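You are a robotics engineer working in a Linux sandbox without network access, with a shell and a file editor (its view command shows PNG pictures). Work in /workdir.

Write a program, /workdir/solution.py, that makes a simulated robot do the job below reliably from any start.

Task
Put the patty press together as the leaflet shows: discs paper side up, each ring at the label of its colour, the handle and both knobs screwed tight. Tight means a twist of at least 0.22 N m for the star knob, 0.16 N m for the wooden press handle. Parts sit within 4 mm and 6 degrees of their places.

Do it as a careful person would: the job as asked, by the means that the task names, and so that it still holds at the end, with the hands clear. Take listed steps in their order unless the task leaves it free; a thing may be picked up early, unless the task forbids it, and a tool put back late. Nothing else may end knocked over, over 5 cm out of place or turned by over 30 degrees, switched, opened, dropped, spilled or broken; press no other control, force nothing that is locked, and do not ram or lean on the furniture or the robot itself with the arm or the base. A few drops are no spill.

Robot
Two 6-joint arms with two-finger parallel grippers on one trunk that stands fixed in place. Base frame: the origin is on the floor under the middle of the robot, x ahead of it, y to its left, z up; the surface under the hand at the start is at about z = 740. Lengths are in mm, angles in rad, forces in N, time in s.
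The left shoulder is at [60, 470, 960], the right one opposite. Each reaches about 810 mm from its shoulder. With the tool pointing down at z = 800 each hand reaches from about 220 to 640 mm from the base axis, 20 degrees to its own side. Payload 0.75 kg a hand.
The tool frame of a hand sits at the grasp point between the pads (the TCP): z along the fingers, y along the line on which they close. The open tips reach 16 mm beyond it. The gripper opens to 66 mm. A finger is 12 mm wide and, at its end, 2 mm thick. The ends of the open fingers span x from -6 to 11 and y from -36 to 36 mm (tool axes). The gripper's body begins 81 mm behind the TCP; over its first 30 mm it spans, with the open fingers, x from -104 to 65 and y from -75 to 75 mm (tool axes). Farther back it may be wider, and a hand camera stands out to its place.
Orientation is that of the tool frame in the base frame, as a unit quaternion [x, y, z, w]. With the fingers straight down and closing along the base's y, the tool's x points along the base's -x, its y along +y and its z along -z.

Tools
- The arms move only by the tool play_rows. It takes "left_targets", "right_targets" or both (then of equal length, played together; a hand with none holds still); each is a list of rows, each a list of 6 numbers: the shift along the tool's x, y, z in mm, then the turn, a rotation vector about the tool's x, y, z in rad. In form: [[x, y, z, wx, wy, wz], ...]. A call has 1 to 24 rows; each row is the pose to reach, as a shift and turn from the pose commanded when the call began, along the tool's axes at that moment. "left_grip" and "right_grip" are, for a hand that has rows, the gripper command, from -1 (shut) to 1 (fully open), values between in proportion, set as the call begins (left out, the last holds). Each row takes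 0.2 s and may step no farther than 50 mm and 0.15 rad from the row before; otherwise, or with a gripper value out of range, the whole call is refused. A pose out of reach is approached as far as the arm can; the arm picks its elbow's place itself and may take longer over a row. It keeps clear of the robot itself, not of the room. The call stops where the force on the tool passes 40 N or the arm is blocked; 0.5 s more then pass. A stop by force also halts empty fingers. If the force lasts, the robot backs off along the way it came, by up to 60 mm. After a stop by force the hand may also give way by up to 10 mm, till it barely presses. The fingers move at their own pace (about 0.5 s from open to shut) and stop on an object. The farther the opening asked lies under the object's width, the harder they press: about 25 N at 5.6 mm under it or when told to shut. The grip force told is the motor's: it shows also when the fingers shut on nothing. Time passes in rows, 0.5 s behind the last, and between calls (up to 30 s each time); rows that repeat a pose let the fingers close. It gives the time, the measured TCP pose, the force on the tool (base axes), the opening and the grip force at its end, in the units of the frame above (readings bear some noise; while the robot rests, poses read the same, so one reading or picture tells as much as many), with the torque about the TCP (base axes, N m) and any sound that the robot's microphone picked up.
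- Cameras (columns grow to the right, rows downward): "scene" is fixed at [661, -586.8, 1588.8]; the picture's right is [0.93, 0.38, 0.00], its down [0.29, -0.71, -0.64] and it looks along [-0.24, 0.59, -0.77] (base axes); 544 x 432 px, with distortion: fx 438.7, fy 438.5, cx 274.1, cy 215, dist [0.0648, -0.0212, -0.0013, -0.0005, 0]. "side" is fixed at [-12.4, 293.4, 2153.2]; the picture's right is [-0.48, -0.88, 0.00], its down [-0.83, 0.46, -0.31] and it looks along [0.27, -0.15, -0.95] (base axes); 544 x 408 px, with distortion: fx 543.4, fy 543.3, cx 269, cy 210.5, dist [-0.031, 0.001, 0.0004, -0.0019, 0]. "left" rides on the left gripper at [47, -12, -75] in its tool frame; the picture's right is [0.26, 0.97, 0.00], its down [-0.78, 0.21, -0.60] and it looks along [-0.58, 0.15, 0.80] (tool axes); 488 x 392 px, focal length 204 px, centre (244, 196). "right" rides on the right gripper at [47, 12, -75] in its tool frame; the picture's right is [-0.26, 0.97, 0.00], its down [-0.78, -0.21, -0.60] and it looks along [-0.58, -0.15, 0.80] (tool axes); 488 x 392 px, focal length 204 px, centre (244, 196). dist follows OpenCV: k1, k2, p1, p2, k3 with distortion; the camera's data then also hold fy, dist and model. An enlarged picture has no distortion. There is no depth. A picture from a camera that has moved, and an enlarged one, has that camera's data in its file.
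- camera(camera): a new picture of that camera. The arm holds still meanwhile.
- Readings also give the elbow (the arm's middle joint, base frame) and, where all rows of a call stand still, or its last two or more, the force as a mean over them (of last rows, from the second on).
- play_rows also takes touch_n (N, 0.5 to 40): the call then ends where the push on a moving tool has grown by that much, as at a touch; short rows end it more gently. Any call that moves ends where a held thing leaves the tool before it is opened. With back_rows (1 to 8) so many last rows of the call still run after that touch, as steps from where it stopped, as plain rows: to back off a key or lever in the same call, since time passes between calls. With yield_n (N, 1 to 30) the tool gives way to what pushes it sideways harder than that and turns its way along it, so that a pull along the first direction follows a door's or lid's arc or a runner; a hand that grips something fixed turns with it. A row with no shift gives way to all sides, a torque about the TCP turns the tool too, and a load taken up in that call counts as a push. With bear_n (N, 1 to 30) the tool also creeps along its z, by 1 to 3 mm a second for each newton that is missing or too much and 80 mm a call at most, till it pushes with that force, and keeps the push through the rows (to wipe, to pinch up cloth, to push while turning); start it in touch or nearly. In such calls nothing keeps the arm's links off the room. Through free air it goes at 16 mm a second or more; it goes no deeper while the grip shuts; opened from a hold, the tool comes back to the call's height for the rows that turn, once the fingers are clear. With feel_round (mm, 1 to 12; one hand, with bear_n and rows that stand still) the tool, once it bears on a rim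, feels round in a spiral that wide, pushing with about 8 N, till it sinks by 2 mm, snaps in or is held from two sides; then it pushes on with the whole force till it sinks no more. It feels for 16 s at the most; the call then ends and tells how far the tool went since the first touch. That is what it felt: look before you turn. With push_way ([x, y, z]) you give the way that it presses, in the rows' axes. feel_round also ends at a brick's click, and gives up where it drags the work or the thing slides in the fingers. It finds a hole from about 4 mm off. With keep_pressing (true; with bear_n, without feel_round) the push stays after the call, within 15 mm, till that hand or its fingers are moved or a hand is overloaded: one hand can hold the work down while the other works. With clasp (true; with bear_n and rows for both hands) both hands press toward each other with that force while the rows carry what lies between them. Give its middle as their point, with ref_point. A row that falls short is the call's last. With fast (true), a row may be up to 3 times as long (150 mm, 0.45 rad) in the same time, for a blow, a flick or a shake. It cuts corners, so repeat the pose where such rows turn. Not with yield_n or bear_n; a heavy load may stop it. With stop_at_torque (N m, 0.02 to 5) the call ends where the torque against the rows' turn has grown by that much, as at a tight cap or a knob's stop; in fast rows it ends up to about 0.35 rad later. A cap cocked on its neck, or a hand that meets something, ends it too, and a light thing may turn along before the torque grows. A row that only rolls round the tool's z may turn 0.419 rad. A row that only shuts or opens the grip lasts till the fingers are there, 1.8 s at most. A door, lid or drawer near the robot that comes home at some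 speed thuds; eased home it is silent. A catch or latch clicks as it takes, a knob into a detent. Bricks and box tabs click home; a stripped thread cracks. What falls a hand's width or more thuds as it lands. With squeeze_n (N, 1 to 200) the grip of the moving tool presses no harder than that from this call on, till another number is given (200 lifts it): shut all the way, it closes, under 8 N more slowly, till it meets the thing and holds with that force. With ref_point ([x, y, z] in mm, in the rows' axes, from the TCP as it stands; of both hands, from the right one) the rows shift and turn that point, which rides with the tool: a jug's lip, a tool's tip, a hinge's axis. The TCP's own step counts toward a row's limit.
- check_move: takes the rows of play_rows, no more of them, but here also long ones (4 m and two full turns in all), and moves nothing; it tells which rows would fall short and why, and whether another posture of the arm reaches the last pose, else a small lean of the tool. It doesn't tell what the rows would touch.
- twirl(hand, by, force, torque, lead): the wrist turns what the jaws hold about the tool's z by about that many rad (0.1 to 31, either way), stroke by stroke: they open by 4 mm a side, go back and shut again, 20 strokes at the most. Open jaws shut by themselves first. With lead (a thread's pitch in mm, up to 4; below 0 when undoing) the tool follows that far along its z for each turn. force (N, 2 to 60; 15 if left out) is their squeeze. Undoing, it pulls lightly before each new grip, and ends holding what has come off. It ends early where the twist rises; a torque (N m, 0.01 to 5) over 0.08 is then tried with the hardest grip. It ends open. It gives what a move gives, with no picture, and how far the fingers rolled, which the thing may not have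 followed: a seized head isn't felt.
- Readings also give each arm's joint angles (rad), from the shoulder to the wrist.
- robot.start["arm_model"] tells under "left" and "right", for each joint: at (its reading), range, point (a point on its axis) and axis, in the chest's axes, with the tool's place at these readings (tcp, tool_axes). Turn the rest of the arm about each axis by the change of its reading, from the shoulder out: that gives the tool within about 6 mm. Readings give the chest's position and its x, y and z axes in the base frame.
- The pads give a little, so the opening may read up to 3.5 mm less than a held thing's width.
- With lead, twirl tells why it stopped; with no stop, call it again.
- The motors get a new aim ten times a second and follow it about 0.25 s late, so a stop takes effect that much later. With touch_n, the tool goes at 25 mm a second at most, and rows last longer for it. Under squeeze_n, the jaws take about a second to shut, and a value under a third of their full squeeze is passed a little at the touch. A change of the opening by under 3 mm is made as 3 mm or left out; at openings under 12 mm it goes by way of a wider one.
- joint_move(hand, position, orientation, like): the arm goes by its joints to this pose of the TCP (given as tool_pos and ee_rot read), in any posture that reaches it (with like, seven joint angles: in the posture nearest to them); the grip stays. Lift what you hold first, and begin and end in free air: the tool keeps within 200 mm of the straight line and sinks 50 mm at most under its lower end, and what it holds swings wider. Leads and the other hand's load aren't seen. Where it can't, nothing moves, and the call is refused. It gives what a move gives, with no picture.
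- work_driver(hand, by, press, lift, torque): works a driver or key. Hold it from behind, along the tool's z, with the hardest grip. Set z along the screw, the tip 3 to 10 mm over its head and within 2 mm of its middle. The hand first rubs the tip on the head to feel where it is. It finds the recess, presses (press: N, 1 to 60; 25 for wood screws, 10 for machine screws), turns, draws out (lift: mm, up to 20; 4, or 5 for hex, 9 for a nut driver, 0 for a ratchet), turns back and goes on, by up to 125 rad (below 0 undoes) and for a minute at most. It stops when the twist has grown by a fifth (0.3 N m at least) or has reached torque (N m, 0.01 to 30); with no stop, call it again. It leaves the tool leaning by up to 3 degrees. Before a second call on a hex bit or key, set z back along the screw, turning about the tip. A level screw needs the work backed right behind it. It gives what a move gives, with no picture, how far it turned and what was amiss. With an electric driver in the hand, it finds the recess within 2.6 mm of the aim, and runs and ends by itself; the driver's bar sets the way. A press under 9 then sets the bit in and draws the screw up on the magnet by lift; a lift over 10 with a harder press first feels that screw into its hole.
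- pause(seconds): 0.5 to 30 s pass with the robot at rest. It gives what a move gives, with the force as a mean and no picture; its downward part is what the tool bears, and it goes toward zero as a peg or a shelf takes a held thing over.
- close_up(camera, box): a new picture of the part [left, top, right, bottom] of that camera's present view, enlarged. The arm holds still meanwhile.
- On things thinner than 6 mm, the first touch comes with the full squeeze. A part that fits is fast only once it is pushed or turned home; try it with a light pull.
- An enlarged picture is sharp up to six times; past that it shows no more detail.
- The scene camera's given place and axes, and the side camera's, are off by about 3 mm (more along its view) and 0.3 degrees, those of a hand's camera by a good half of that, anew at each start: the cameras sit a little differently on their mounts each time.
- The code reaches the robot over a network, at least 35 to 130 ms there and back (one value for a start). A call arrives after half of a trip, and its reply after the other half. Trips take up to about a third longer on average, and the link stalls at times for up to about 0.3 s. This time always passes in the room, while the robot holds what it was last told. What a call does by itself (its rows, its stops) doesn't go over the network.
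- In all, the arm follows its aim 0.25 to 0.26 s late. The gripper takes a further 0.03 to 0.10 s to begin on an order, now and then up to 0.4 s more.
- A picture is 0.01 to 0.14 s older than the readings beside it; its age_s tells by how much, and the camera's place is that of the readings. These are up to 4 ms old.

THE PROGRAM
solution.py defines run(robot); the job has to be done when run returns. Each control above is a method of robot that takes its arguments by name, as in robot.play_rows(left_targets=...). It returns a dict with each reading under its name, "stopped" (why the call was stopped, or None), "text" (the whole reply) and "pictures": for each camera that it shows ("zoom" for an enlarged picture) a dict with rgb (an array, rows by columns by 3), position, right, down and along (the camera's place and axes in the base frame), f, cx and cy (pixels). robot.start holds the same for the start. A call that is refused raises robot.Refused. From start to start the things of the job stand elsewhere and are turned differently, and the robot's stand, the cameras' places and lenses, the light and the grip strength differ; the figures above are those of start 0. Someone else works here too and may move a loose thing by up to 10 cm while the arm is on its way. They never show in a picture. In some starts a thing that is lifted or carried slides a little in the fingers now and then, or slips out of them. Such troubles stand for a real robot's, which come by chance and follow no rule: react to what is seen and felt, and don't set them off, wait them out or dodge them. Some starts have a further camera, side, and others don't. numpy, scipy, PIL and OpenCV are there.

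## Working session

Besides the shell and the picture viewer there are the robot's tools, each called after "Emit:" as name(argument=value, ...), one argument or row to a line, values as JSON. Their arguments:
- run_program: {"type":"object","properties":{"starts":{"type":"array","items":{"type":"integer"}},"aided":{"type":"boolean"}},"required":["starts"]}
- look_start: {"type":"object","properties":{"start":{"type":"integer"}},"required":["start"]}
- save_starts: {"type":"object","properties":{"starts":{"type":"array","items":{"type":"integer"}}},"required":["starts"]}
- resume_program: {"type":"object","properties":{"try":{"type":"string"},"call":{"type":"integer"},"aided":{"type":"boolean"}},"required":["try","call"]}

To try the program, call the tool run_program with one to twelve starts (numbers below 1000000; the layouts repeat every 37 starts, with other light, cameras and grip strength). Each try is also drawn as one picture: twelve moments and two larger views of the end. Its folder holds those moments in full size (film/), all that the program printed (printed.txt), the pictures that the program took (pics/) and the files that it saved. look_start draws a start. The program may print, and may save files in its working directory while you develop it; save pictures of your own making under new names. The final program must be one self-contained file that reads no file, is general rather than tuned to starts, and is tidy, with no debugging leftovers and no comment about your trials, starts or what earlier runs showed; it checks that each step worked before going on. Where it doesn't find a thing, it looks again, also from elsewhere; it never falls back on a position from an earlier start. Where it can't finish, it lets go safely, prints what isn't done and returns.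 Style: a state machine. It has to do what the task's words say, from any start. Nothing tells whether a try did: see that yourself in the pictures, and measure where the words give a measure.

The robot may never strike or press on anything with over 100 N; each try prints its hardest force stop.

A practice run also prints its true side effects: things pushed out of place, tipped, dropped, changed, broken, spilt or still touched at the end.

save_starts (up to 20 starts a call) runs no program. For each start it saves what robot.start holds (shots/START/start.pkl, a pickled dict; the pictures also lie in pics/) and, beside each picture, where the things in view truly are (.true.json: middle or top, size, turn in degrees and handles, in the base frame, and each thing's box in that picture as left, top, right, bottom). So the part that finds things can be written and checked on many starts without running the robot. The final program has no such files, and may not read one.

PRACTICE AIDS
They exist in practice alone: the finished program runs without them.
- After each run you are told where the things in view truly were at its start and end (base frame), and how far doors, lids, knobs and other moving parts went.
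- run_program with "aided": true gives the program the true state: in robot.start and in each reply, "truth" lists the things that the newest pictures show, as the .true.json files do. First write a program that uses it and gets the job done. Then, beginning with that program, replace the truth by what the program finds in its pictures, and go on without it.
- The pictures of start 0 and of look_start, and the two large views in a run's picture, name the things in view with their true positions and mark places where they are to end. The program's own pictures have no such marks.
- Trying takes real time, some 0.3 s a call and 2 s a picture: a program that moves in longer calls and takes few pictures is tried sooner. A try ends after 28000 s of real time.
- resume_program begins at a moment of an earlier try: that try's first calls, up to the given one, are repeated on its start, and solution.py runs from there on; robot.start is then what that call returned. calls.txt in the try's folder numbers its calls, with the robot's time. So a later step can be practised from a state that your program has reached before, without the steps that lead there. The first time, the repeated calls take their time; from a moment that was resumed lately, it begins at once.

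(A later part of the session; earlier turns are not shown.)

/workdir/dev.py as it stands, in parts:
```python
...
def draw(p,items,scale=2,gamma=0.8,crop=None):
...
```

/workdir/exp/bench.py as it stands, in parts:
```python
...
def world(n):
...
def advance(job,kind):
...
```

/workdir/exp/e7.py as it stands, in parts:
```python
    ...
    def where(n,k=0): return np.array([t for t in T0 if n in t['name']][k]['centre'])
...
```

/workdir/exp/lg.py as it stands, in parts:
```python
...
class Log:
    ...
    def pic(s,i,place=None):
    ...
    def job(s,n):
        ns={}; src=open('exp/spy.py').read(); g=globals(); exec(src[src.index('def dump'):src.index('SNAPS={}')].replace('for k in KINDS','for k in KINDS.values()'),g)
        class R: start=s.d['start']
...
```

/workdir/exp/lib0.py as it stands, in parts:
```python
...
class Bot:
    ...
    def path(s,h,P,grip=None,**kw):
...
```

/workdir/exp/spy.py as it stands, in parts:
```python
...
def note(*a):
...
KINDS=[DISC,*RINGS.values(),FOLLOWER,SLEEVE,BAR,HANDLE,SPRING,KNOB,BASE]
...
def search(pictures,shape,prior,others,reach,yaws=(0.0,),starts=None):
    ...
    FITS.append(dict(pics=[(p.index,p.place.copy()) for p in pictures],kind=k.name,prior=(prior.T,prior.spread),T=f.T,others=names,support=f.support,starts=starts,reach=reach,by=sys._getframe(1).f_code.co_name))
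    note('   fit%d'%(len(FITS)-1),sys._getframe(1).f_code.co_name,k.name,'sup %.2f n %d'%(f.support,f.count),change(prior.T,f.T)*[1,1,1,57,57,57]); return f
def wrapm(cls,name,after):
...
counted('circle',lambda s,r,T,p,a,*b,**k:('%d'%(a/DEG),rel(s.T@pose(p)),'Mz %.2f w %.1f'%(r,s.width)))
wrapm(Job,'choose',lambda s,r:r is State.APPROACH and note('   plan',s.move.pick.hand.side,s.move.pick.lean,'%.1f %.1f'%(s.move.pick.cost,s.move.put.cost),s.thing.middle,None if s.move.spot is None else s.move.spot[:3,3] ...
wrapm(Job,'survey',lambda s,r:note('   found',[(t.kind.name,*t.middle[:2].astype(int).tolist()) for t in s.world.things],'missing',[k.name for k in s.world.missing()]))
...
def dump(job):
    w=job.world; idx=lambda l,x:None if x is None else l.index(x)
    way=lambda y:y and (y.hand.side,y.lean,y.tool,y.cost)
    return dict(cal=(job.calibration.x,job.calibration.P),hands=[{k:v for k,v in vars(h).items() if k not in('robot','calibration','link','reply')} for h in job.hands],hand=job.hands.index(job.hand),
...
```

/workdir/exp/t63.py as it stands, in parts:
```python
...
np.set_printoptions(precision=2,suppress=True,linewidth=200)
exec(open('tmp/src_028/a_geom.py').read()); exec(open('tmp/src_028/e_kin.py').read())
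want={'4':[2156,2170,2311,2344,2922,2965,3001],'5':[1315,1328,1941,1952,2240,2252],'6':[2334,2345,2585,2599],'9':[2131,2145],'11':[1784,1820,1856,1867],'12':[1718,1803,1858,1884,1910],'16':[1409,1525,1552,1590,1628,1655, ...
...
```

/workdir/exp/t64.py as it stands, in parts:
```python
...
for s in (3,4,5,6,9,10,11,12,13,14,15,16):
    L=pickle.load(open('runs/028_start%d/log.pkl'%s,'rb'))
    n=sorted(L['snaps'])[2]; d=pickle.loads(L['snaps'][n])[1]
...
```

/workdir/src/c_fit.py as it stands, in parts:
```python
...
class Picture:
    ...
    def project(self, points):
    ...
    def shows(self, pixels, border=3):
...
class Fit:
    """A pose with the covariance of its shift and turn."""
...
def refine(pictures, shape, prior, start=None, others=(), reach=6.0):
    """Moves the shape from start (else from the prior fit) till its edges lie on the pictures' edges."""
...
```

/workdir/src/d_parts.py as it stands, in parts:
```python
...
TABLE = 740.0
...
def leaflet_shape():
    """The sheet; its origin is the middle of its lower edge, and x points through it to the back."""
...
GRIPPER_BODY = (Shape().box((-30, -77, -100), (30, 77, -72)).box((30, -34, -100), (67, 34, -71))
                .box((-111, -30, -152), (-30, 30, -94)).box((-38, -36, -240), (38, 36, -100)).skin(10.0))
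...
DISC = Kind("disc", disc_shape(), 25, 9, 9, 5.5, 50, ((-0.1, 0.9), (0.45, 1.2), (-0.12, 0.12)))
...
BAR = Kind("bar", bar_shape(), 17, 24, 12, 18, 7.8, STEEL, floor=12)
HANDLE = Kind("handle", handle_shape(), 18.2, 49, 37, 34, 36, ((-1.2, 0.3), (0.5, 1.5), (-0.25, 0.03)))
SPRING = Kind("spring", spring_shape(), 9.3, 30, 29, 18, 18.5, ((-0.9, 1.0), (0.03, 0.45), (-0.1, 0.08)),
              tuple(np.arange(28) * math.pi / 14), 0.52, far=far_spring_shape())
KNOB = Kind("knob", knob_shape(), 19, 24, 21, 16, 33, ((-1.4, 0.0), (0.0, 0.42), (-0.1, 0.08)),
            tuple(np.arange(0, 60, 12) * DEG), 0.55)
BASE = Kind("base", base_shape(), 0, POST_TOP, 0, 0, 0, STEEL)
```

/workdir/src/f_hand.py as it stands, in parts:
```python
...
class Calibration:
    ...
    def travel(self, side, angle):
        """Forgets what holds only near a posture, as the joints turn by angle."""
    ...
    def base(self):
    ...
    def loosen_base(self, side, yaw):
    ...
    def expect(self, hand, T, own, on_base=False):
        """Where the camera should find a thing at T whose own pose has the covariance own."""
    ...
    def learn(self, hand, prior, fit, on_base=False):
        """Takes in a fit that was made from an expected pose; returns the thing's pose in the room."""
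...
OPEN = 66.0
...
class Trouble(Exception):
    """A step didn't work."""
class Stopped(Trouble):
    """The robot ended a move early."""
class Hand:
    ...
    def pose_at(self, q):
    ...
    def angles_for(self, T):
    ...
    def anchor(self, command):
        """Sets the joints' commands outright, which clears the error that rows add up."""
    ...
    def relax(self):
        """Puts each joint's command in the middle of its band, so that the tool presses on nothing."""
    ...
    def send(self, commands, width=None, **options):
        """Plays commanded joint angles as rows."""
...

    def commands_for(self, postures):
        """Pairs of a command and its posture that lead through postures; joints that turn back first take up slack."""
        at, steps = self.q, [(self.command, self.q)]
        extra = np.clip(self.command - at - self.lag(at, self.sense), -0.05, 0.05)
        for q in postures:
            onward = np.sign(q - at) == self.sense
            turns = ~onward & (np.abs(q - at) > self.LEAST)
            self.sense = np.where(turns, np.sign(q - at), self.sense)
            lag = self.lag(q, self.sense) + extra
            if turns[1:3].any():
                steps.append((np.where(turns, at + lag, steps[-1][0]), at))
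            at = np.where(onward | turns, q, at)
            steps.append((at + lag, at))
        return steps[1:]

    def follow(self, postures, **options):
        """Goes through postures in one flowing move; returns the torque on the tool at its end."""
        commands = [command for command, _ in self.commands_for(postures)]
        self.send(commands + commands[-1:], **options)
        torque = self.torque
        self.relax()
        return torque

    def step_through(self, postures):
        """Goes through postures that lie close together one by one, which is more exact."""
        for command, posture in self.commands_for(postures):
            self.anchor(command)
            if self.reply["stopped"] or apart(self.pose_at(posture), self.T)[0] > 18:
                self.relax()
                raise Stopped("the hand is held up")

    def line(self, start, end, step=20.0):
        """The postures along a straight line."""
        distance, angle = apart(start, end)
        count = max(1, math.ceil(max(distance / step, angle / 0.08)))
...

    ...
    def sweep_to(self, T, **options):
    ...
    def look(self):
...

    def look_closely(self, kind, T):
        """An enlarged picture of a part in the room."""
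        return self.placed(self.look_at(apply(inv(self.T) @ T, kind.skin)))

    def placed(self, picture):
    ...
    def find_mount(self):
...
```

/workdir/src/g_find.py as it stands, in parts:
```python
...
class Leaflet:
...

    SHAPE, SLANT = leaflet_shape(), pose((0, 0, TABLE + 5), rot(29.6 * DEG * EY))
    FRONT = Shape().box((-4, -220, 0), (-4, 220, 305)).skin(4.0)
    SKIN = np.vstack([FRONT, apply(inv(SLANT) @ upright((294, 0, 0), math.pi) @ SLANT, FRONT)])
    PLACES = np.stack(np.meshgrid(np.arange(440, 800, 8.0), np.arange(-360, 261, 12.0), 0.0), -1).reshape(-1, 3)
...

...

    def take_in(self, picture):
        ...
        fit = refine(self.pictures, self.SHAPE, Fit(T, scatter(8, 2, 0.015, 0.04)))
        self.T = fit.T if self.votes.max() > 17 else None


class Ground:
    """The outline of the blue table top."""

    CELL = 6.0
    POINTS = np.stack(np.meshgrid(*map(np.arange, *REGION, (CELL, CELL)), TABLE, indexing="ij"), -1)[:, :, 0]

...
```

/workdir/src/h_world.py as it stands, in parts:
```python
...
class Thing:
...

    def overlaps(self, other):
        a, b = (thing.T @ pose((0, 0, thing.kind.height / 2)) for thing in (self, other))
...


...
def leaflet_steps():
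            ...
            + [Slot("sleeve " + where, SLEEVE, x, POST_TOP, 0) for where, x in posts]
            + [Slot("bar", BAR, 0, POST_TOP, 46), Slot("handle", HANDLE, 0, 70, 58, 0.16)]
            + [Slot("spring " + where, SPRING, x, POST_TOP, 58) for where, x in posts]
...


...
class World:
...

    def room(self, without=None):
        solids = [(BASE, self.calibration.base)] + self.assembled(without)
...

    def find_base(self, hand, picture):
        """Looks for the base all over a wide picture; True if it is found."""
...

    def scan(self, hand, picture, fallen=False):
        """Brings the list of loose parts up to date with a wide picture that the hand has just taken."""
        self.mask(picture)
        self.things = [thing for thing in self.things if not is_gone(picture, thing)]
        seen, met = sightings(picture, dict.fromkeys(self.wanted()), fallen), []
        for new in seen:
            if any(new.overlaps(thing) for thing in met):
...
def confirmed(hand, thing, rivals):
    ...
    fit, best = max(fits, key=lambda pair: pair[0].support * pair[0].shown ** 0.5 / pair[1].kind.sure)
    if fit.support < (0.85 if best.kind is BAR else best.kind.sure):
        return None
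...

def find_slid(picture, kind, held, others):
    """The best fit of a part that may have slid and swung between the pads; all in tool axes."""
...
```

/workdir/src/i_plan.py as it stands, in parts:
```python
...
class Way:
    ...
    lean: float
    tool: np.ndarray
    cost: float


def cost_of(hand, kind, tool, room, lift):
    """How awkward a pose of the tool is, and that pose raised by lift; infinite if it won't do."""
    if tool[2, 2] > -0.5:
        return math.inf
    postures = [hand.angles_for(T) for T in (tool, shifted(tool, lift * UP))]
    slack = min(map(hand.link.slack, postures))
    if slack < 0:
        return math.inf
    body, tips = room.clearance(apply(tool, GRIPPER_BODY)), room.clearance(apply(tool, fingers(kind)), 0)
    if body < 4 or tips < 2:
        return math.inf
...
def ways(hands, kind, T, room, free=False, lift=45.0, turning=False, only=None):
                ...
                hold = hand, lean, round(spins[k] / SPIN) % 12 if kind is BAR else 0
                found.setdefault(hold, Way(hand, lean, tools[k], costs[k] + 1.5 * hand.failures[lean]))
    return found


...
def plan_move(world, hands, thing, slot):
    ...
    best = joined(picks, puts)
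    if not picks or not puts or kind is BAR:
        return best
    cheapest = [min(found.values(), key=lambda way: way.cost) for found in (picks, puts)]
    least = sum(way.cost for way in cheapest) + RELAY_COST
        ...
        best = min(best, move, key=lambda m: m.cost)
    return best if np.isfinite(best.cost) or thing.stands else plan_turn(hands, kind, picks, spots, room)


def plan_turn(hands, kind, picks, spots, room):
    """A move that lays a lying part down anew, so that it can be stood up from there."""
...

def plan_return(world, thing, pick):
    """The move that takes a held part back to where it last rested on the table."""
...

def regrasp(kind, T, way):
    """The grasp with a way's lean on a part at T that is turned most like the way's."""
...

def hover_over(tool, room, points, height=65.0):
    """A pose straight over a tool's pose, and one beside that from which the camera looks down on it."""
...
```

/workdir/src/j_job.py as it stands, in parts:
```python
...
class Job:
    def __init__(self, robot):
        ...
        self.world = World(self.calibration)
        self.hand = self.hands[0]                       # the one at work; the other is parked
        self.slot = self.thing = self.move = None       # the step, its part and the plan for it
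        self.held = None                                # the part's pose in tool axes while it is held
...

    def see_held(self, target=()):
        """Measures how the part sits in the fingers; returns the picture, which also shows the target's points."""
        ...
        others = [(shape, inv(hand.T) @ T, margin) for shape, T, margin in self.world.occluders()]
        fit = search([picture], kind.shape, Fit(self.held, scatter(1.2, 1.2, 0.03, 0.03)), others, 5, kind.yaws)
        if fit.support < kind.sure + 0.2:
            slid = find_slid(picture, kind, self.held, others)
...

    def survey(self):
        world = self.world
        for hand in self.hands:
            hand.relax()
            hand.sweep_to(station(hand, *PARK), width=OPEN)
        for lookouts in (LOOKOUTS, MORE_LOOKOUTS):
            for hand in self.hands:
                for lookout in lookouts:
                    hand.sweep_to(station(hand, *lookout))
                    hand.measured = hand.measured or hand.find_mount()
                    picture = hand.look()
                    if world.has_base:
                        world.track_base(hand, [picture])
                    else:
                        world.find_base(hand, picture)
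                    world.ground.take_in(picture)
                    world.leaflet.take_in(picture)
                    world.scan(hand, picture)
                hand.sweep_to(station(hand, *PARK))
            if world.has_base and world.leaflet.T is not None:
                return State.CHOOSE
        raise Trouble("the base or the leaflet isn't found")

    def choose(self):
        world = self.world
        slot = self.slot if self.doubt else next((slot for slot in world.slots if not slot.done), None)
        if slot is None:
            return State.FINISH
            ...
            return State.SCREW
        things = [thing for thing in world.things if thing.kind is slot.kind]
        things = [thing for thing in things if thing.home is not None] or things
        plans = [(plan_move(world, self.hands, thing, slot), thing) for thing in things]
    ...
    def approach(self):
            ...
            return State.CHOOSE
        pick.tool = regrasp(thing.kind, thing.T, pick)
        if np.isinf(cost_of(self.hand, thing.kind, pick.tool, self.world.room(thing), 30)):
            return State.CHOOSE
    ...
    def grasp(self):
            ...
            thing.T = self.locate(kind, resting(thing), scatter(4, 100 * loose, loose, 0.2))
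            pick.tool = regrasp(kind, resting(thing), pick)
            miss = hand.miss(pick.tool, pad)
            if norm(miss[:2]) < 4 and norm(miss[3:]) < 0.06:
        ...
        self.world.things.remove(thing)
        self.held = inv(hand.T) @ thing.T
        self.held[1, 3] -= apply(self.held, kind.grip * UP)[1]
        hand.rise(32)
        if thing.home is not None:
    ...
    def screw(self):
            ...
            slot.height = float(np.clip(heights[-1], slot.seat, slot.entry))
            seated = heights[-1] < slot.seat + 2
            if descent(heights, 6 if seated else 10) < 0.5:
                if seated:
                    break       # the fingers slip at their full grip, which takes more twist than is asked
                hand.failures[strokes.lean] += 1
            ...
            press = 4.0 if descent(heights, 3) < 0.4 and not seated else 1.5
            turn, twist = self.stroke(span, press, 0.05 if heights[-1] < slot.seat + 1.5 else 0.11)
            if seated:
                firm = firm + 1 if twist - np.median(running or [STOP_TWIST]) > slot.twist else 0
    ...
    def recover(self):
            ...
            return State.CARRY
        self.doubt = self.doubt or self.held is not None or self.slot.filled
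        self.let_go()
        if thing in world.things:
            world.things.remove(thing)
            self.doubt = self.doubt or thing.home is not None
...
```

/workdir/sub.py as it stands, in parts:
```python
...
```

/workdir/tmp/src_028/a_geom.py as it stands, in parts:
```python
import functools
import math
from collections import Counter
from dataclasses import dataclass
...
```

```bash
cd /workdir && cat > exp/t68.py <<'E'
from bench import *
for n in sorted(W):
    job=world(n); w=job.world; B=job.calibration.base
    out=[]
    for t in w.things:
        p=apply(inv(B),t.middle); q=apply(inv(upright(w.leaflet.T[:3,3],heading(w.leaflet.T[:,1])-math.pi/2)),t.middle)
        if p[1]>30 and abs(p[0])<260 or (abs(q[1])<260 and q[0]>-60): out.append('%s(%d,%d|%d,%d)'%(t.kind.name,p[0],p[1],q[0],q[1]))
    print(n,B[:2,3].astype(int),'leaflet',apply(inv(B),w.leaflet.T[:3,3])[:2].astype(int),*out)
cases=pickle.load(open('tmp/cases.pkl','rb'))
def probe(hands,kind,T,room,leans,dspin,raises,bodymin):
    n=0
    for h in hands:
        for lean in leans:
            if T[2,2]>.95 and abs(lean)>60: continue
            sp=spins_for(kind,T,False); sp=np.concatenate([sp+d*DEG for d in dspin])
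            for s in sp:
                for r in raises:
                    tool=T@upright((0,0,r),s)@grasp(kind,lean)
                    if tool[2,2]>-.5: continue
                    low=apply(tool,fingers(kind))[:,2].min()-TABLE-1.5
                    if low<0:
                        if low/tool[2,2]>6: continue
                        tool=tool@pose((0,0,-low/tool[2,2]))
                    if room.clearance(apply(tool,GRIPPER_BODY))<bodymin or room.clearance(apply(tool,fingers(kind)),0)<2: continue
                    n+=min(h.link.slack(h.angles_for(X)) for X in (tool,shifted(tool,45*UP)))>=0
    return n
for name,n,T,early in cases:
    kind=KINDS[name]; r=[]
    for stage in ([kind] if early[0] else [kind,DISC]):
        job=world(n); advance(job,stage); room=job.world.room(); F=range(-124,125,4)
        ds=(0,-12,12,-25,25) if kind is HANDLE else (0,) if kind is KNOB else (0,7.5)
        r.append([probe(job.hands,kind,T,room,*a) for a in ((F,(0,),(0,),4),(F,ds,(0,),4),(F,ds,(0,6),4),(F,ds,(0,6),2))])
    print(name,n,early[0],r,flush=True)
E
time ./py exp/t68.py
```

```text
0 [484  -8] leaflet [37 81] spring(218,1|-54,-190)
1 [432 -44] leaflet [62 67] sleeve(239,11|-55,-176) follower(-240,199|130,303) follower(-231,69|1,294)
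2 [512 -41] leaflet [-6 69] follower(-246,48|-2,240) follower(-265,146|96,251)
3 [553  34] leaflet [  8 127] sleeve(271,95|-58,-257) spring(-101,143|28,108) handle(229,48|-101,-211) spring(263,143|-10,-254)
4 [519  -9] leaflet [-3 77] spring(238,84|25,-240) yellow ring(-235,33|-61,228)
5 [527   7] leaflet [  5 112] sleeve(209,55|-61,-202) follower(-247,58|-48,254)
6 [514 -83] leaflet [-13 128] sleeve(-1,81|-46,-14) yellow ring(-224,77|-63,207) follower(-269,158|14,257)
7 [452 -12] leaflet [-29 155] sleeve(-67,107|-45,41) follower(-246,87|-52,220)
8 [442 -92] leaflet [  97 -128] disc(214,83|-189,150) bar(-5,137|-279,-56) spring(-213,118|-295,-265)
9 [ 518 -133] leaflet [ 30 107] follower(-257,89|-8,288) spring(277,66|-48,-245)
10 [500 -56] leaflet [ -8 144] spring(178,74|-77,-183) follower(-225,73|-62,219) sleeve(-75,93|-48,68) spring(242,89|-65,-248)
11 [483 -57] leaflet [ 28 110] spring(91,64|-45,-63) sleeve(267,104|-4,-239)
12 [509 -20] leaflet [-19 119] sleeve(10,90|-29,-29) follower(-246,64|-51,228)
13 [424 -46] leaflet [  13 -122] sleeve(-214,57|-203,-206) yellow ring(214,-40|-59,208) bar(8,118|-239,21) follower(281,-175|83,259) knob(-216,117|-264,-202) disc(222,59|-156,227)
14 [532  -9] leaflet [-23  96] sleeve(228,45|-56,-250) follower(-237,54|-36,215)
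15 [ 486 -215] leaflet [-80 130] handle(183,92|25,-265)
16 [385 -45] leaflet [ -28 -200] spring(-99,-145|-44,-76) bar(-46,96|-291,-57) knob(-241,105|-274,-252)
sleeve 3 True [[np.int64(0), np.int64(0), np.int64(1), np.int64(1)]]
handle 3 False [[np.int64(0), np.int64(51), np.int64(107), np.int64(108)], [np.int64(0), np.int64(45), np.int64(94), np.int64(94)]]
handle 3 False [[np.int64(0), np.int64(59), np.int64(124), np.int64(129)], [np.int64(0), np.int64(51), np.int64(108), np.int64(110)]]
spring 3 False [[np.int64(0), np.int64(0), np.int64(0), np.int64(0)], [np.int64(0), np.int64(0), np.int64(3), np.int64(3)]]
spring 3 False [[np.int64(0), np.int64(0), np.int64(0), np.int64(0)], [np.int64(0), np.int64(3), np.int64(6), np.int64(14)]]
spring 3 False [[np.int64(0), np.int64(0), np.int64(0), np.int64(0)], [np.int64(0), np.int64(0), np.int64(3), np.int64(3)]]
spring 5 False [[np.int64(0), np.int64(0), np.int64(0), np.int64(0)], [np.int64(0), np.int64(0), np.int64(0), np.int64(0)]]
spring 6 True [[np.int64(0), np.int64(0), np.int64(0), np.int64(0)]]
spring 7 True [[np.int64(0), np.int64(0), np.int64(2), np.int64(9)]]
spring 7 True [[np.int64(0), np.int64(0), np.int64(0), np.int64(5)]]
spring 10 True [[np.int64(0), np.int64(0), np.int64(0), np.int64(0)]]
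spring 10 True [[np.int64(0), np.int64(0), np.int64(0), np.int64(0)]]
spring 10 True [[np.int64(0), np.int64(0), np.int64(1), np.int64(3)]]
spring 10 True [[np.int64(0), np.int64(0), np.int64(2), np.int64(5)]]
spring 12 True [[np.int64(3), np.int64(5), np.int64(11), np.int64(18)]]
spring 12 True [[np.int64(2), np.int64(3), np.int64(11), np.int64(17)]]
spring 12 True [[np.int64(2), np.int64(2), np.int64(7), np.int64(11)]]
knob 3 False [[np.int64(0), np.int64(0), np.int64(0), np.int64(0)], [np.int64(0), np.int64(0), np.int64(0), np.int64(0)]]
knob 6 False [[np.int64(0), np.int64(0), np.int64(0), np.int64(0)], [np.int64(0), np.int64(0), np.int64(0), np.int64(0)]]
knob 6 False [[np.int64(0), np.int64(0), np.int64(0), np.int64(0)], [np.int64(0), np.int64(0), np.int64(0), np.int64(0)]]
knob 7 True [[np.int64(0), np.int64(0), np.int64(4), np.int64(5)]]
knob 10 True [[np.int64(0), np.int64(0), np.int64(2), np.int64(3)]]
knob 10 True [[np.int64(0), np.int64(0), np.int64(0), np.int64(2)]]
real	0m44.943s
user	0m45.087s
sys	0m0.056s
```

```bash
cd /workdir && cat > tmp/ed.py <<'E'
from sub import *
# ---- hand
cut('f_hand.py','    def commands_for(self, postures):','    def line(self, start','''    def commands_for(self, postures):
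        """Yields for each posture the commands that lead to it; joints that turn back first take up their slack."""
        at, command = self.q, self.command
        extra = np.clip(command - at - self.lag(at, self.sense), -0.05, 0.05)
        for q in postures:
            onward = np.sign(q - at) == self.sense
            turns = ~onward & (np.abs(q - at) > self.LEAST)
            self.sense = np.where(turns, np.sign(q - at), self.sense)
            lag = self.lag(q, self.sense) + extra
            slack = [np.where(turns, at + lag, command)] if turns[1:3].any() else []
            at = np.where(onward | turns, q, at)
            command = at + lag
            yield slack + [command]

    def follow(self, postures, **options):
        """Goes through postures in one flowing move; returns the torque on the tool at its end."""
        steps = list(self.commands_for(postures))
        for slack in steps[0][:-1]:     # not as a row: a stop on torque takes its axis from the first row
            self.anchor(slack)
        self.send([commands[-1] for commands in steps + steps[-1:]], **options)
        torque = self.torque
        self.relax()
        return torque

    def step_through(self, postures):
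        """Goes through postures that lie close together one by one, which is more exact."""
        for q, commands in zip(postures, self.commands_for(postures)):
            for command in commands:
                self.anchor(command)
                if self.reply["stopped"] or (command is commands[-1] and apart(self.pose_at(q), self.T)[0] > 18):
                    self.relax()
                    raise Stopped("the hand is held up")

''')
sub('f_hand.py','''    def look_closely(self, kind, T):
        """An enlarged picture of a part in the room."""
        return self.placed(self.look_at(apply(inv(self.T) @ T, kind.skin)))
''','''    def look_closely(self, kind, T, border=12):
        """An enlarged picture of a part in the room."""
        return self.placed(self.look_at(apply(inv(self.T) @ T, kind.skin), border))
''')
# ---- finding
sub('g_find.py','''        self.T = fit.T if self.votes.max() > 17 else None
''','''        self.T = fit.T if self.votes.max() > 17 else None

    def covers(self, point):
        if self.T is None:
            return False
        x, y, _ = apply(self.SLANT @ inv(self.T), point)
        return 0 < x < self.DEPTH and abs(y) < 205
''')
sub('g_find.py','''    SHAPE, SLANT = leaflet_shape(), pose((0, 0, TABLE + 5), rot(29.6 * DEG * EY))''','''    SHAPE, SLANT, DEPTH = leaflet_shape(), pose((0, 0, TABLE + 5), rot(29.6 * DEG * EY)), 294''')
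sub('g_find.py','upright((294, 0, 0), math.pi)','upright((DEPTH, 0, 0), math.pi)')
sub('h_world.py','''        self.things = [thing for thing in self.things if not is_gone(picture, thing)]
        seen, met = sightings(picture, dict.fromkeys(self.wanted()), fallen), []
''','''        self.things = [thing for thing in self.things if not is_gone(picture, thing) and self.may_be(thing)]
        seen, met = list(filter(self.may_be, sightings(picture, dict.fromkeys(self.wanted()), fallen))), []
''')
sub('h_world.py','''    def scan(self, hand''','''    def may_be(self, thing):
        """Whether there is room on the table for a part where it seems to be."""
        return not self.leaflet.covers(thing.middle) and (
            thing.stands or thing.kind is HANDLE or self.ground.depth(thing.middle) > 4)

    def scan(self, hand''')
sub('h_world.py','''    if fit.support < (0.85 if best.kind is BAR else best.kind.sure):''','''    if min(fit.support, fit.weakest + 0.1) < (0.85 if best.kind is BAR else best.kind.sure):''')
sub('h_world.py','''    def overlaps(self, other):''','''    def overlaps(self, other):''')
sub('h_world.py','''    def find_base(self, hand''','''    def later_room(self, kind):
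        """The room as it will be at the last step for a kind of part, without the loose parts."""
        last = max(k for k, slot in enumerate(self.slots) if slot.kind is kind)
        return self.room_of([(slot.kind, self.place_of(slot)) for slot in self.slots[:last]])

    def find_base(self, hand''')
cut('h_world.py','    def room(self, without=None):','    def later_room','''    def room_of(self, solids):
        clouds = [apply(T, kind.skin) for kind, T in [(BASE, self.calibration.base), *solids]]
        return Room(clouds + [apply(self.leaflet.T, Leaflet.SKIN)], self.ground.outline)

    def room(self, without=None):
        return self.room_of(self.assembled() + [(thing.kind, thing.T) for thing in self.things if thing is not without])

''')
sub('h_world.py','Slot("handle", HANDLE, 0, 70, 58, 0.16)','Slot("handle", HANDLE, 0, 70, 57.5, 0.16)')
# ---- planning
sub('i_plan.py','''    tool: np.ndarray
    cost: float


def cost_of''','''    tool: np.ndarray
    cost: float
    grip: np.ndarray = None     # the tool's pose in the part's axes

    def follow(self, kind, T):
        """Moves the tool's pose along with a part that is found at T."""
        spin = heading((inv(T) @ self.tool @ inv(self.grip))[:, 0])
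        period = {BAR: math.pi, KNOB: math.pi / 3}.get(kind)
        self.tool = T @ upright((0, 0, 0), round(spin / period) * period if period else spin) @ self.grip


def cost_of''')
sub('i_plan.py','''                found.setdefault(hold, Way(hand, lean, tools[k], costs[k] + 1.5 * hand.failures[lean]))
    return found
''','''                found.setdefault(hold, Way(hand, lean, tools[k], costs[k] + 1.5 * hand.failures[lean], inv(T) @ tools[k]))
    return found


def cramped_ways(hands, thing, room):
    """Ways to hold a part where the usual ones are blocked: at finer angles, higher up, or rolled round a lying one."""
    kind, T, found = thing.kind, thing.T, []
    twists = (0, -12, 12, -24, 24) if not thing.stands else (0,) if kind in (KNOB, BAR) else (0, 7.5)
    spins = [spin + twist * DEG for spin in spins_for(kind, T, False) for twist in twists]
    rises = (0, 6) if thing.stands and kind not in (DISC, BAR) else (0,)
    for lean, spin, rise in itertools.product(range(-124, 125, 4), spins, rises):
        tool = T @ upright((0, 0, 0), spin) @ grasp(kind, lean)
        rise = max(rise, TABLE + 1.5 - apply(tool, fingers(kind))[:, 2].min())
        tool = shifted(tool, rise * UP)
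        for hand in hands if rise <= 6 else ():
            cost = cost_of(hand, kind, tool, room, 45.0, 2) + 0.3 * rise + 1.5 * hand.failures[lean]
            if np.isfinite(cost):
                found.append(Way(hand, lean, tool, cost, inv(T) @ tool))
    return found
''')
sub('i_plan.py','def cost_of(hand, kind, tool, room, lift):','def cost_of(hand, kind, tool, room, lift, margin=4):')
sub('i_plan.py','    if body < 4 or tips < 2:','    if body < margin or tips < 2:')
sub('i_plan.py','''    if not picks or not puts or kind is BAR:
        return best
    cheapest''','''    if not puts or kind is BAR:
        return best
    if not picks:
        return plan_shift(world, hands, thing, cramped_ways(hands, thing, room))
    cheapest''')
sub('i_plan.py','''    return best if np.isfinite(best.cost) or thing.stands else plan_turn(hands, kind, picks, spots, room)
''','''    return best if np.isfinite(best.cost) else plan_shift(world, hands, thing, picks.values())
''')
cut('i_plan.py','def plan_turn(','def plan_return','''def plan_shift(world, hands, thing, picks):
    """A move that takes a part as it rests to a spot where it is easier to get at, or to stand up."""
    kind, room, best = thing.kind, world.room(thing), Move()
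    picks = sorted(picks, key=lambda way: way.cost)[:12]
    spots = free_spots(world, room, kind, [picks[0].hand]) if picks and thing.home is None else []
    later = world.later_room(kind)
    for count, spot in enumerate(spots[:30]):
        if count >= 4 and np.isfinite(best.cost):
            break
        standing = ways(hands, kind, pose(spot + TABLE * UP), later, True)
        for yaw in np.arange(0, 360, 30) * DEG:
            carry = upright(spot, yaw) @ pose(thing.middle * (-1, -1, 0))
            there = standing if thing.stands else ways(hands, kind, carry @ thing.T, later, only=standing)
            for pick in picks:
                put = Way(pick.hand, pick.lean, carry @ pick.tool, cost_of(pick.hand, kind, carry @ pick.tool, room, 45.0))
                move = Move(pick, put, carry @ thing.T, pick.cost + put.cost + joined(there, standing).cost + RELAY_COST)
                best = min(best, move, key=lambda m: m.cost)
    return best


def plan_clearing(world, hands, thing):
    """A move that takes a part away in time, if the growing press would make it much harder to get at."""
    if thing.kind is BAR or norm(thing.middle - world.calibration.base[:3, 3]) > 260:
        return Move()
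    later = min((way.cost for way in ways(hands, thing.kind, thing.T, world.later_room(thing.kind)).values()),
                default=math.inf)
    if later < 2 * RELAY_COST:
        return Move()
    room = world.room(thing)
    picks = ways(hands, thing.kind, thing.T, room).values() or cramped_ways(hands, thing, room)
    return plan_shift(world, hands, thing, [way for way in picks if way.cost + RELAY_COST < later])


''')
cut('i_plan.py','def regrasp(','def hover_over','')
sub('a_geom.py','import functools\n','import functools\nimport itertools\n')
# ---- job
sub('j_job.py','''        pick.tool = regrasp(thing.kind, thing.T, pick)
        if np.isinf(cost_of(self.hand, thing.kind, pick.tool, self.world.room(thing), 30)):''','''        pick.follow(thing.kind, thing.T)
        if np.isinf(cost_of(self.hand, thing.kind, pick.tool, self.world.room(thing), 30, 2)):''')
sub('j_job.py','''            pick.tool = regrasp(kind, resting(thing), pick)
''','''            pick.follow(kind, resting(thing))
''')
cut('j_job.py','''        hand = self.hand
        prior = self.calibration.expect(hand, T, own, slot is not None)''','    def see_held','''        hand, others = self.hand, self.world.occluders(slot)
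        for reach, astray in ((8, 0), (30, 8)):
            prior = self.calibration.expect(hand, T, own + scatter(astray, 0, 0, 0), slot is not None)
            fit = search([hand.look_closely(kind, T, 1.5 * reach)], kind.shape, prior, others, reach, kind.yaws)
            if fit.support >= kind.sure and fit.count >= 25:
                return self.calibration.learn(hand, prior, fit, slot is not None)
        raise Trouble(f"the {kind.name} isn't seen where it should be")

''')
sub('j_job.py','''        fit = search([picture], kind.shape, Fit(self.held, scatter(1.2, 1.2, 0.03, 0.03)), others, 5, kind.yaws)
''','''        fit = search([picture], kind.shape, between_pads(kind, self.held), others, 5, kind.yaws)
''')
sub('j_job.py','''        self.held = inv(hand.T) @ thing.T
        self.held[1, 3] -= apply(self.held, kind.grip * UP)[1]
''','''        self.held = between_pads(kind, inv(hand.T) @ thing.T).T
''')
sub('h_world.py','''def find_slid(''','''def between_pads(kind, held):
    """What is known of a held part's pose in tool axes: the pads keep it in their middle."""
    M = lever(-kind.grip * held[:3, 2])
    return Fit(shifted(held, -apply(held, kind.grip * UP)[1] * EY),
               M @ np.diag(np.square([1.2, 0.15 if kind is BAR else 0.6, 1.2, 0.03, 0.03, 0.03])) @ M.T)


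def find_slid(''')
sub('j_job.py','''        things = [thing for thing in world.things if thing.kind is slot.kind]
''','''        for thing in world.things if self.spent["moves"] < 4 else ():
            move = Move() if thing.kind is slot.kind else plan_clearing(world, self.hands, thing)
            if np.isfinite(move.cost):
                self.move, self.thing = move, thing
                return State.APPROACH
        things = [thing for thing in world.things if thing.kind is slot.kind]
''')
sub('j_job.py','''            seated = heights[-1] < slot.seat + 2
''','''            seated = heights[-1] < slot.seat + 2
            if norm(T[:2, 3] - world.place_of(slot)[:2, 3]) > 3:
                raise Trouble(f"the {kind.name} isn't on its thread")
''')
sub('j_job.py','''            turn, twist = self.stroke(span, press, 0.05 if heights[-1] < slot.seat + 1.5 else 0.11)
''','''            gently = heights[-1] < slot.seat + 0.7 + PITCH * span / (2 * math.pi)
            turn, twist = self.stroke(min(span, 1.14), press, 0.05) if gently else self.stroke(span, press, 0.11)
''')
sub('j_job.py','''        self.doubt = self.doubt or self.held is not None or self.slot.filled
''','''        self.doubt = self.doubt or self.held is not None or self.slot.filled
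        if self.doubt:
            self.calibration.loosen_base(6, 0.04)
''')
E
./py tmp/ed.py && grep -n "assembled(" src/*.py; cat > exp/t69.py <<'E'
from bench import *
import time
def show(m): return 'inf' if np.isinf(m.cost) else '%s %d pick %.1f put %.1f tot %.1f spot %s'%(m.pick.hand.side,m.pick.lean,m.pick.cost,m.put.cost,m.cost,None if m.spot is None else m.spot[:2,3].astype(int))
for n in sorted(W):
    job=world(n); w=job.world; t0=time.time()
    for t in w.things:
        if w.may_be(t):
            m=plan_clearing(w,job.hands,t)
            if np.isfinite(m.cost): print(n,t.kind.name,t.middle[:2].astype(int),show(m))
        else: print(n,'phantom',t.kind.name,t.middle)
    print(n,'%.1f s'%(time.time()-t0))
for run,call in (('028_start15',None),('028_start10',None)):
    L=Log(run); k=[k for k in sorted(L.d['snaps']) if pickle.loads(L.d['snaps'][k])[0]=='verify'][-1]; job=L.job(k); w=job.world; slot=next(s for s in w.slots if not s.done)
    for t in w.things:
        if t.kind is slot.kind: t0=time.time(); print(run,k,slot.name,t.middle,show(plan_move(w,job.hands,t,slot)),'%.1f s'%(time.time()-t0))
E
./py exp/t69.py
```

```text
src/h_world.py:165:    def assembled(self, without=None):
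src/h_world.py:170:        return [(POSTS, self.calibration.base, -0.3)] + [(kind.shape, T, 1.0) for kind, T in self.assembled(without)]
src/h_world.py:185:        return self.room_of(self.assembled() + [(thing.kind, thing.T) for thing in self.things if thing is not without])
src/h_world.py:262:        for kind, T in self.assembled():
0 0.5 s
1 0.4 s
2 0.5 s
3 phantom spring [709.94 114.74 755.  ]
3 0.2 s
4 0.3 s
5 0.5 s
6 0.3 s
7 0.3 s
8 0.3 s
9 0.3 s
10 0.6 s
11 0.3 s
12 0.5 s
13 0.4 s
14 0.2 s
15 handle [ 621 -369] right 100 pick 1.6 put 0.7 tot 7.9 spot [ 320 -285]
15 0.8 s
16 0.5 s
028_start15 1136 handle [ 622.21 -355.66  756.3 ] inf 0.2 s
028_start10 941 sleeve on the green side's post [593.48  20.13 763.  ] left 36 pick 6.2 put 1.2 tot 10.5 spot [496 168] 1.4 s
```

```bash
cd /workdir && cat > tmp/t.py <<'E'
import sys; sys.path.insert(0,'exp')
from bench import *
L=Log('028_start15'); job=L.job(1136); w=job.world; slot=next(s for s in w.slots if not s.done)
t=[t for t in w.things if t.kind is HANDLE][0]; room=w.room(t)
print(t.T, w.leaflet.T, [(x.kind.name,x.middle[:2].astype(int)) for x in w.things])
print('puts',len(ways(job.hands,HANDLE,w.place_of(slot),room,True,slot.entry-slot.seat+30,True)),'picks',len(ways(job.hands,HANDLE,t.T,room)))
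print(len(cramped_ways(job.hands,t,room)), len(cramped_ways(job.hands,t,w.later_room(HANDLE))))
j=world(15); u=[t for t in j.world.things if t.kind is HANDLE][0]; print(u.T,j.world.leaflet.T)
for k in sorted(L.d['snaps']):
    d=pickle.loads(L.d['snaps'][k])[1]; h=[x[1] for x in d['things'] if x[0]=='handle']
    if h and (k<100 or k>900): print(k,apply(h[0],(0,0,24.5)),h[0][:3,2])
E
./py tmp/t.py | cut -c1-250 | uniq -f1
```

```text
[[   0.14   -0.31    0.94  599.16]
 [   0.05    0.95    0.3  -363.11]
 [  -0.99    0.      0.15  752.68]
 [   0.      0.      0.      1.  ]] [[   0.88   -0.01    0.48  592.92]
 [   0.01    1.      0.01 -104.53]
 [  -0.48   -0.      0.88  743.66]
 [   0.      0.      0.      1.  ]] [('handle', array([ 622, -355])), ('knob', array([ 358, -329])), ('spring', array([ 386, -463])), ('spring', array([ 453, -507])), ('knob', array([ 304, -422]))]
puts 14 picks 0
0 0
[[   0.14   -0.27    0.95  598.65]
 [   0.04    0.96    0.27 -376.26]
 [  -0.99    0.      0.15  752.68]
 [   0.      0.      0.      1.  ]] [[   0.88   -0.01    0.48  592.92]
 [   0.01    1.      0.01 -104.53]
 [  -0.48   -0.      0.88  743.66]
 [   0.      0.      0.      1.  ]]
55 [ 621.99 -369.74  756.3 ] [0.95 0.27 0.15]
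993 [ 622.24 -355.42  756.3 ] [0.94 0.31 0.15]
997 [ 622.21 -355.66  756.3 ] [0.94 0.3  0.15]
```

```bash
cd /workdir && cat >> tmp/t.py <<'E'
print([(e['n'],x['centre']) for e in L.pics for x in (e['truth'] or []) if 'handle' in x['name']][::8])
h=job.hands[0]
for tw in (-36,-24,-12,0,12,24,36):
  for sp in spins_for(HANDLE,t.T,False):
    r=''
    for lean in range(-124,125,4):
        tool=t.T@upright((0,0,0),sp+tw*DEG)@grasp(HANDLE,lean); rise=max(0,TABLE+1.5-apply(tool,fingers(HANDLE))[:,2].min()); tool=shifted(tool,rise*UP)
        sl=min(h.link.slack(h.angles_for(T)) for T in (tool,shifted(tool,45*UP)))
        r+='.' if tool[2,2]>-.5 else 'r' if rise>6 else ',' if sl<0 else 'B' if room.clearance(apply(tool,GRIPPER_BODY))<2 else 'f' if room.clearance(apply(tool,fingers(HANDLE)),0)<2 else '+'
    print('%3d'%tw,r)
E
./py tmp/t.py | tail -15 | cut -c1-400; ./py exp/lg.py 028_start15 p$(./py - <<'E'
import sys; sys.path.insert(0,'exp')
from lg import *
L=Log('028_start15'); print([i for i,e in enumerate(L.pics) if 985<e['n']<997][0])
E
)
```

```text
[]
-36 ......................................rrrrrrrrrrrrrrrrrrrrrrrrr
-36 rrrrrrrrrrrrrrrrrrrrrrrrr......................................
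-24 .....................................,,,,,,,,,,,,,,BBBBBBBBBBBB
-24 BBBBBBBBBBBB,,,,,,,,,,,,,,.....................................
-12 .....................................,,,,,,,,,,,,,,BBBBBBBBBBB,
-12 ,BBBBBBBBBBB,,,,,,,,,,,,,,.....................................
  0 .....................................,,,,,,,,,,,,,,BBBBBBBBBBBB
  0 ,BBBBB,,,,,,,,,,,,,,,,,,,,.....................................
 12 .....................................,,,,,,,,,,,,,,BBBBBBBBBBBB
 12 BBfffffBBBBB,,,,,,,,,,,,,,.....................................
 24 .....................................,,,,,,,,,,,,,,,ffffffffffB
 24 BBfffffffff,,,,,,,,,,,,,,,.....................................
 36 ......................................rrrrrrrrrrrrrrrrrrrrrrrrr
 36 rrrrrrrrrrrrrrrrrrrrrrrrr......................................
```

View /workdir/tmp/m.png

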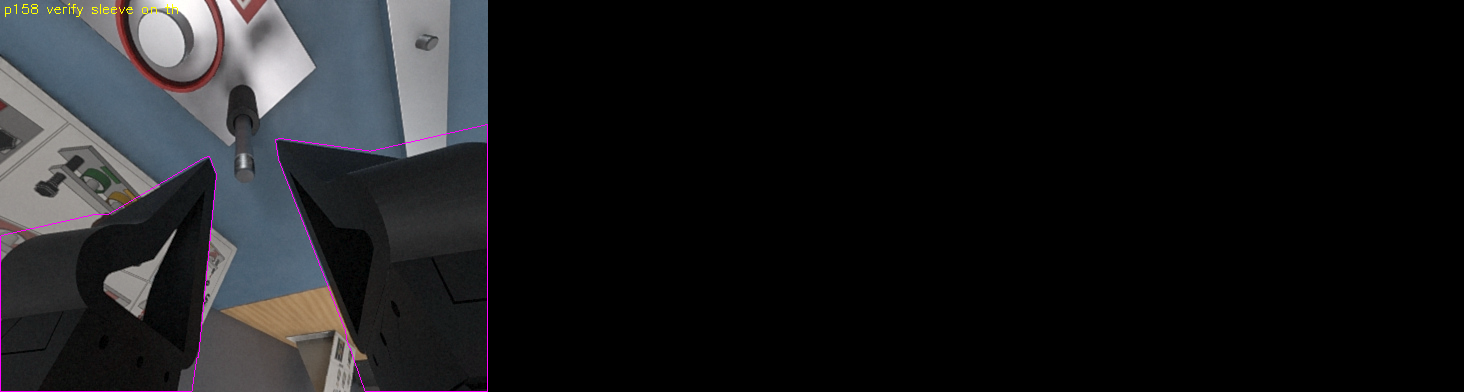

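```bash
cd /workdir && cat > tmp/t2.py <<'E'
import sys; sys.path.insert(0,'exp')
from bench import *
L=Log('028_start15'); job=L.job(1136); w=job.world; t=[t for t in w.things if t.kind is HANDLE][0]; ims=[];names=[]
for i,e in enumerate(L.pics):
    p=L.pic(i); px=p.project(apply(t.T,HANDLE.skin))
    if p.shows(px).mean()>.7 and norm(p.place[:3,3]-t.middle)<330 and (t.middle-p.place[:3,3])@p.place[:3,2]>0:
        ims.append(draw(p,[(HANDLE.shape,t.T),(Leaflet.SHAPE,w.leaflet.T)],1)); names.append('%d n%d %s'%(i,e['n'],e['tag']))
print(names); k=np.linspace(0,len(ims)-1,6).astype(int)
montage([ims[i] for i in k],'tmp/m.png',3,1,[names[i] for i in k])
E
./py tmp/t2.py
```

```text
['61 n290 carry disc at the ', '62 n291 carry disc at the ', '64 n299 insert disc at the ', '65 n317 verify disc at the ', '105 n610 carry green ring', '106 n611 carry green ring', '108 n618 insert green ring', '109 n637 verify green ring', '130 n780 carry follower at ', '133 n806 verify follower at ', '160 n993 approach sleeve on th', '161 n997 approach sleeve on th', '165 n1020 carry sleeve on th', '167 n1026 insert sleeve on th', '168 n1053 verify sleeve on th', '183 n1141 search handle', '184 n1144 search handle', '200 n1192 search handle', '217 n1248 search handle', '218 n1252 search handle']
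```

View /workdir/tmp/m.png

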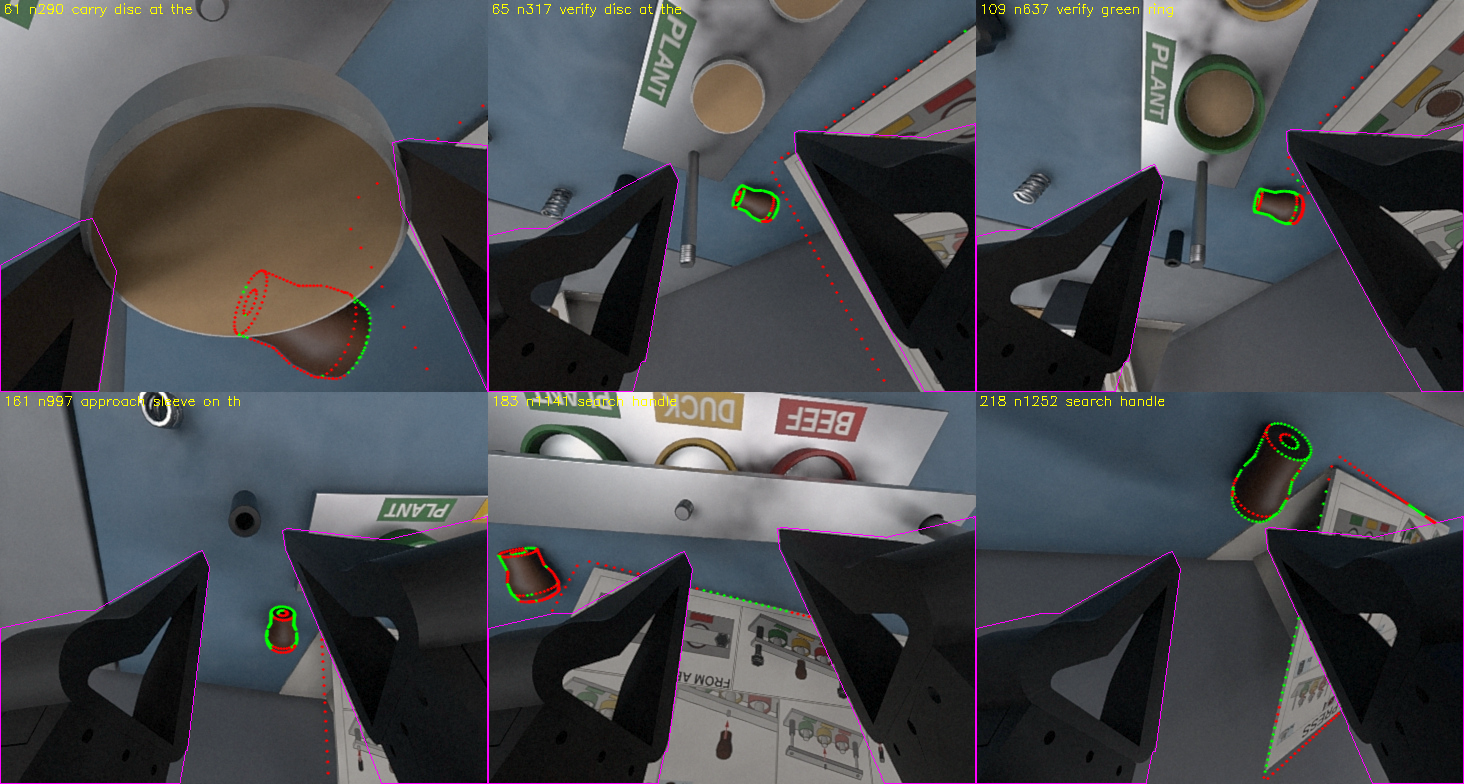

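```bash
cd /workdir && cat > exp/t70.py <<'E'
from lg import *
np.set_printoptions(precision=1,suppress=True,linewidth=200)
for s in (3,4,5,6,9,10,11,12,13,14,15,16):
    L=Log('028_start%d'%s); ks=sorted(L.d['snaps']); job=L.job(ks[1]); H={h.side:h for h in job.hands}
    lf=Leaflet()
    for i,e in enumerate(L.pics):
        if e['tag'].startswith('survey') and abs(e['data']['f']-204)<5:
            h=H[e['cam']]; h.q=e['q']; job.calibration.travel(h.side,3); p=h.placed(L.pic(i)); job.world.track_base(h,[p]); lf.take_in(p)
    late=[L.pic(i) for i,e in enumerate(L.pics) if not e['tag'].startswith('survey') and abs(e['data']['f']-204)<5 and e['tag'].split()[0] in('verify','approach')][:40]
    f=refine(late,Leaflet.SHAPE,Fit(lf.T,scatter(8,2,.015,.04)),reach=8)
    M=[1,1,1,57,57,57]
    print(s,'old',change(f.T,job.world.leaflet.T)*M,'new',change(f.T,lf.T)*M,'sup %.2f'%f.support,flush=True)
E
./py exp/t70.py
```

```text
3 old [ 3.7 -0.  -2.9  0.8 -0.   2.3] new [-1.3  2.4 -1.9 -0.   0.1  0.1] sup 0.86
4 old [-9.4  3.6 -0.3  0.3  0.2  0.3] new [-4.9  1.3  0.3  0.1  0.1 -0. ] sup 0.73
5 old [ 0.7  8.5 -0.2 -0.6  0.8  2.5] new [-4.1  0.1 -0.6  0.1  0.3  0.1] sup 0.83
6 old [-13.2   6.7  -0.2   0.2   0.5   0.5] new [-3.7 -0.2 -0.9  0.1  0.1  0.4] sup 0.84
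9 old [-3.8  2.4 -0.3  0.1  0.4  0.8] new [-1.2 -0.5 -1.4 -0.2  0.1  0. ] sup 0.83
10 old [ 4.5 10.3 -1.3  0.2  0.6  3.3] new [-4.8  3.2 -0.1 -0.2  0.6  0.7] sup 0.77
11 old [-7.7  6.5 -2.2  0.1 -0.7  1.7] new [-2.4  1.9 -0.2 -0.1 -0.2  0.1] sup 0.89
12 old [-3.7  0.9 -3.2  0.  -0.2 -0.6] new [-3.7  0.6 -2.4  0.   0.3  0.3] sup 0.83
13 old [-14.4   9.6   0.2   0.1  -0.8   4.4] new [-2.8  2.9  0.2  0.  -0.5  0.4] sup 0.92
14 old [-15.9  14.9  -0.1  -0.2  -0.1   1.8] new [-2.9  2.3 -1.4 -0.  -0.2  0.4] sup 0.86
15 old [  2.5 -14.2  -0.8  -0.   -0.7  -2.1] new [-2.7  0.5  1.2  0.2 -0.1 -0. ] sup 0.93
16 old [-2.4 -0.4  1.1  0.1 -0.5 -0.4] new [-1.7  0.4 -0.1  0.  -0.8 -0.3] sup 0.90
```

```bash
cd /workdir && cat > tmp/ed.py <<'E'
from sub import *
cut('j_job.py','    def survey(self):','    def choose(self):','''    def survey(self):
        """Goes round the lookouts till the base is found, which calibrates the arms, and then again to take stock."""
        world = self.world
        for hand in self.hands:
            hand.relax()
            hand.sweep_to(station(hand, *PARK), width=OPEN)
        for lookouts in (LOOKOUTS, LOOKOUTS, MORE_LOOKOUTS, LOOKOUTS + MORE_LOOKOUTS):
            calibrated = world.has_base
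            for hand in self.hands:
                for lookout in lookouts:
                    hand.sweep_to(station(hand, *lookout))
                    hand.measured = hand.measured or hand.find_mount()
                    picture = hand.look()
                    if world.has_base:
                        world.track_base(hand, [picture])
                    else:
                        world.find_base(hand, picture)
                    if calibrated:
                        world.ground.take_in(picture)
                        world.leaflet.take_in(picture)
                        world.scan(hand, picture)
                hand.sweep_to(station(hand, *PARK))
            if world.leaflet.T is not None:
                return State.CHOOSE
        raise Trouble("the base or the leaflet isn't found")

''')
s=open('exp/spy.py').read()
s=s.replace("way=lambda y:y and (y.hand.side,y.lean,y.tool,y.cost)","way=lambda y:y and (y.hand.side,y.lean,y.tool,y.cost,y.grip)")
s=s.replace("note('   plan',s.move.pick.hand.side","note('   plan',s.thing.kind.name,s.move.pick.hand.side")
open('exp/spy.py','w').write(s)
E
./py tmp/ed.py; cat > tmp/t.py <<'E'
import sys; sys.path.insert(0,'exp')
from lg import *
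for s in (4,9,13,16):
    L=Log('028_start%d'%s); out=[]
    for i,e in enumerate(L.pics):
        if e['tag'].startswith('survey') and abs(e['data']['f']-204)<5 and e['cam']=='right':
            out.append([tuple(t.middle[:2].astype(int).tolist()) for t in sightings(L.pic(i),[SPRING],False)])
    print(s,out,{tuple(x['centre'][:2]) for x in L.pics[0]['truth'] or [] if 'spring' in x['name']},[x[1][:2,3].astype(int) for x in pickle.loads(L.d['snaps'][sorted(L.d['snaps'])[1]])[1]['things'] if x[0]=='spring'])
E
./py tmp/t.py
```

```text
4 [[(479, -112), (474, -75), (635, -245)], [(473, -109), (470, -71), (603, 129), (577, -265)], [(576, -266)], []] {(633.0, -251.0), (586.0, -270.0)} [array([ 622, -240]), array([ 576, -265])]
9 [[(460, -223), (461, -187), (628, -181)], [(467, -186), (630, -27)], [(468, -233), (469, -194)], [(672, -517), (660, -513), (580, -411)]] {(585.0, -411.0), (676.0, -517.0)} [array([ 581, -412]), array([ 671, -517])]
13 [[], [(545, -339)], [(540, -346), (365, -262)], [(482, -421), (540, -345), (529, -349)]] {(480.0, -431.0), (540.0, -357.0)} [array([ 541, -346]), array([ 482, -422])]
16 [[(548, -127)], [(542, -136)], [(373, -428), (548, -129)], [(376, -425)]] {(542.0, -121.0), (376.0, -424.0)} [array([ 542, -124]), array([ 374, -424])]
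```

```bash
cd /workdir && ./mk spy
```

```text
(no output)
```

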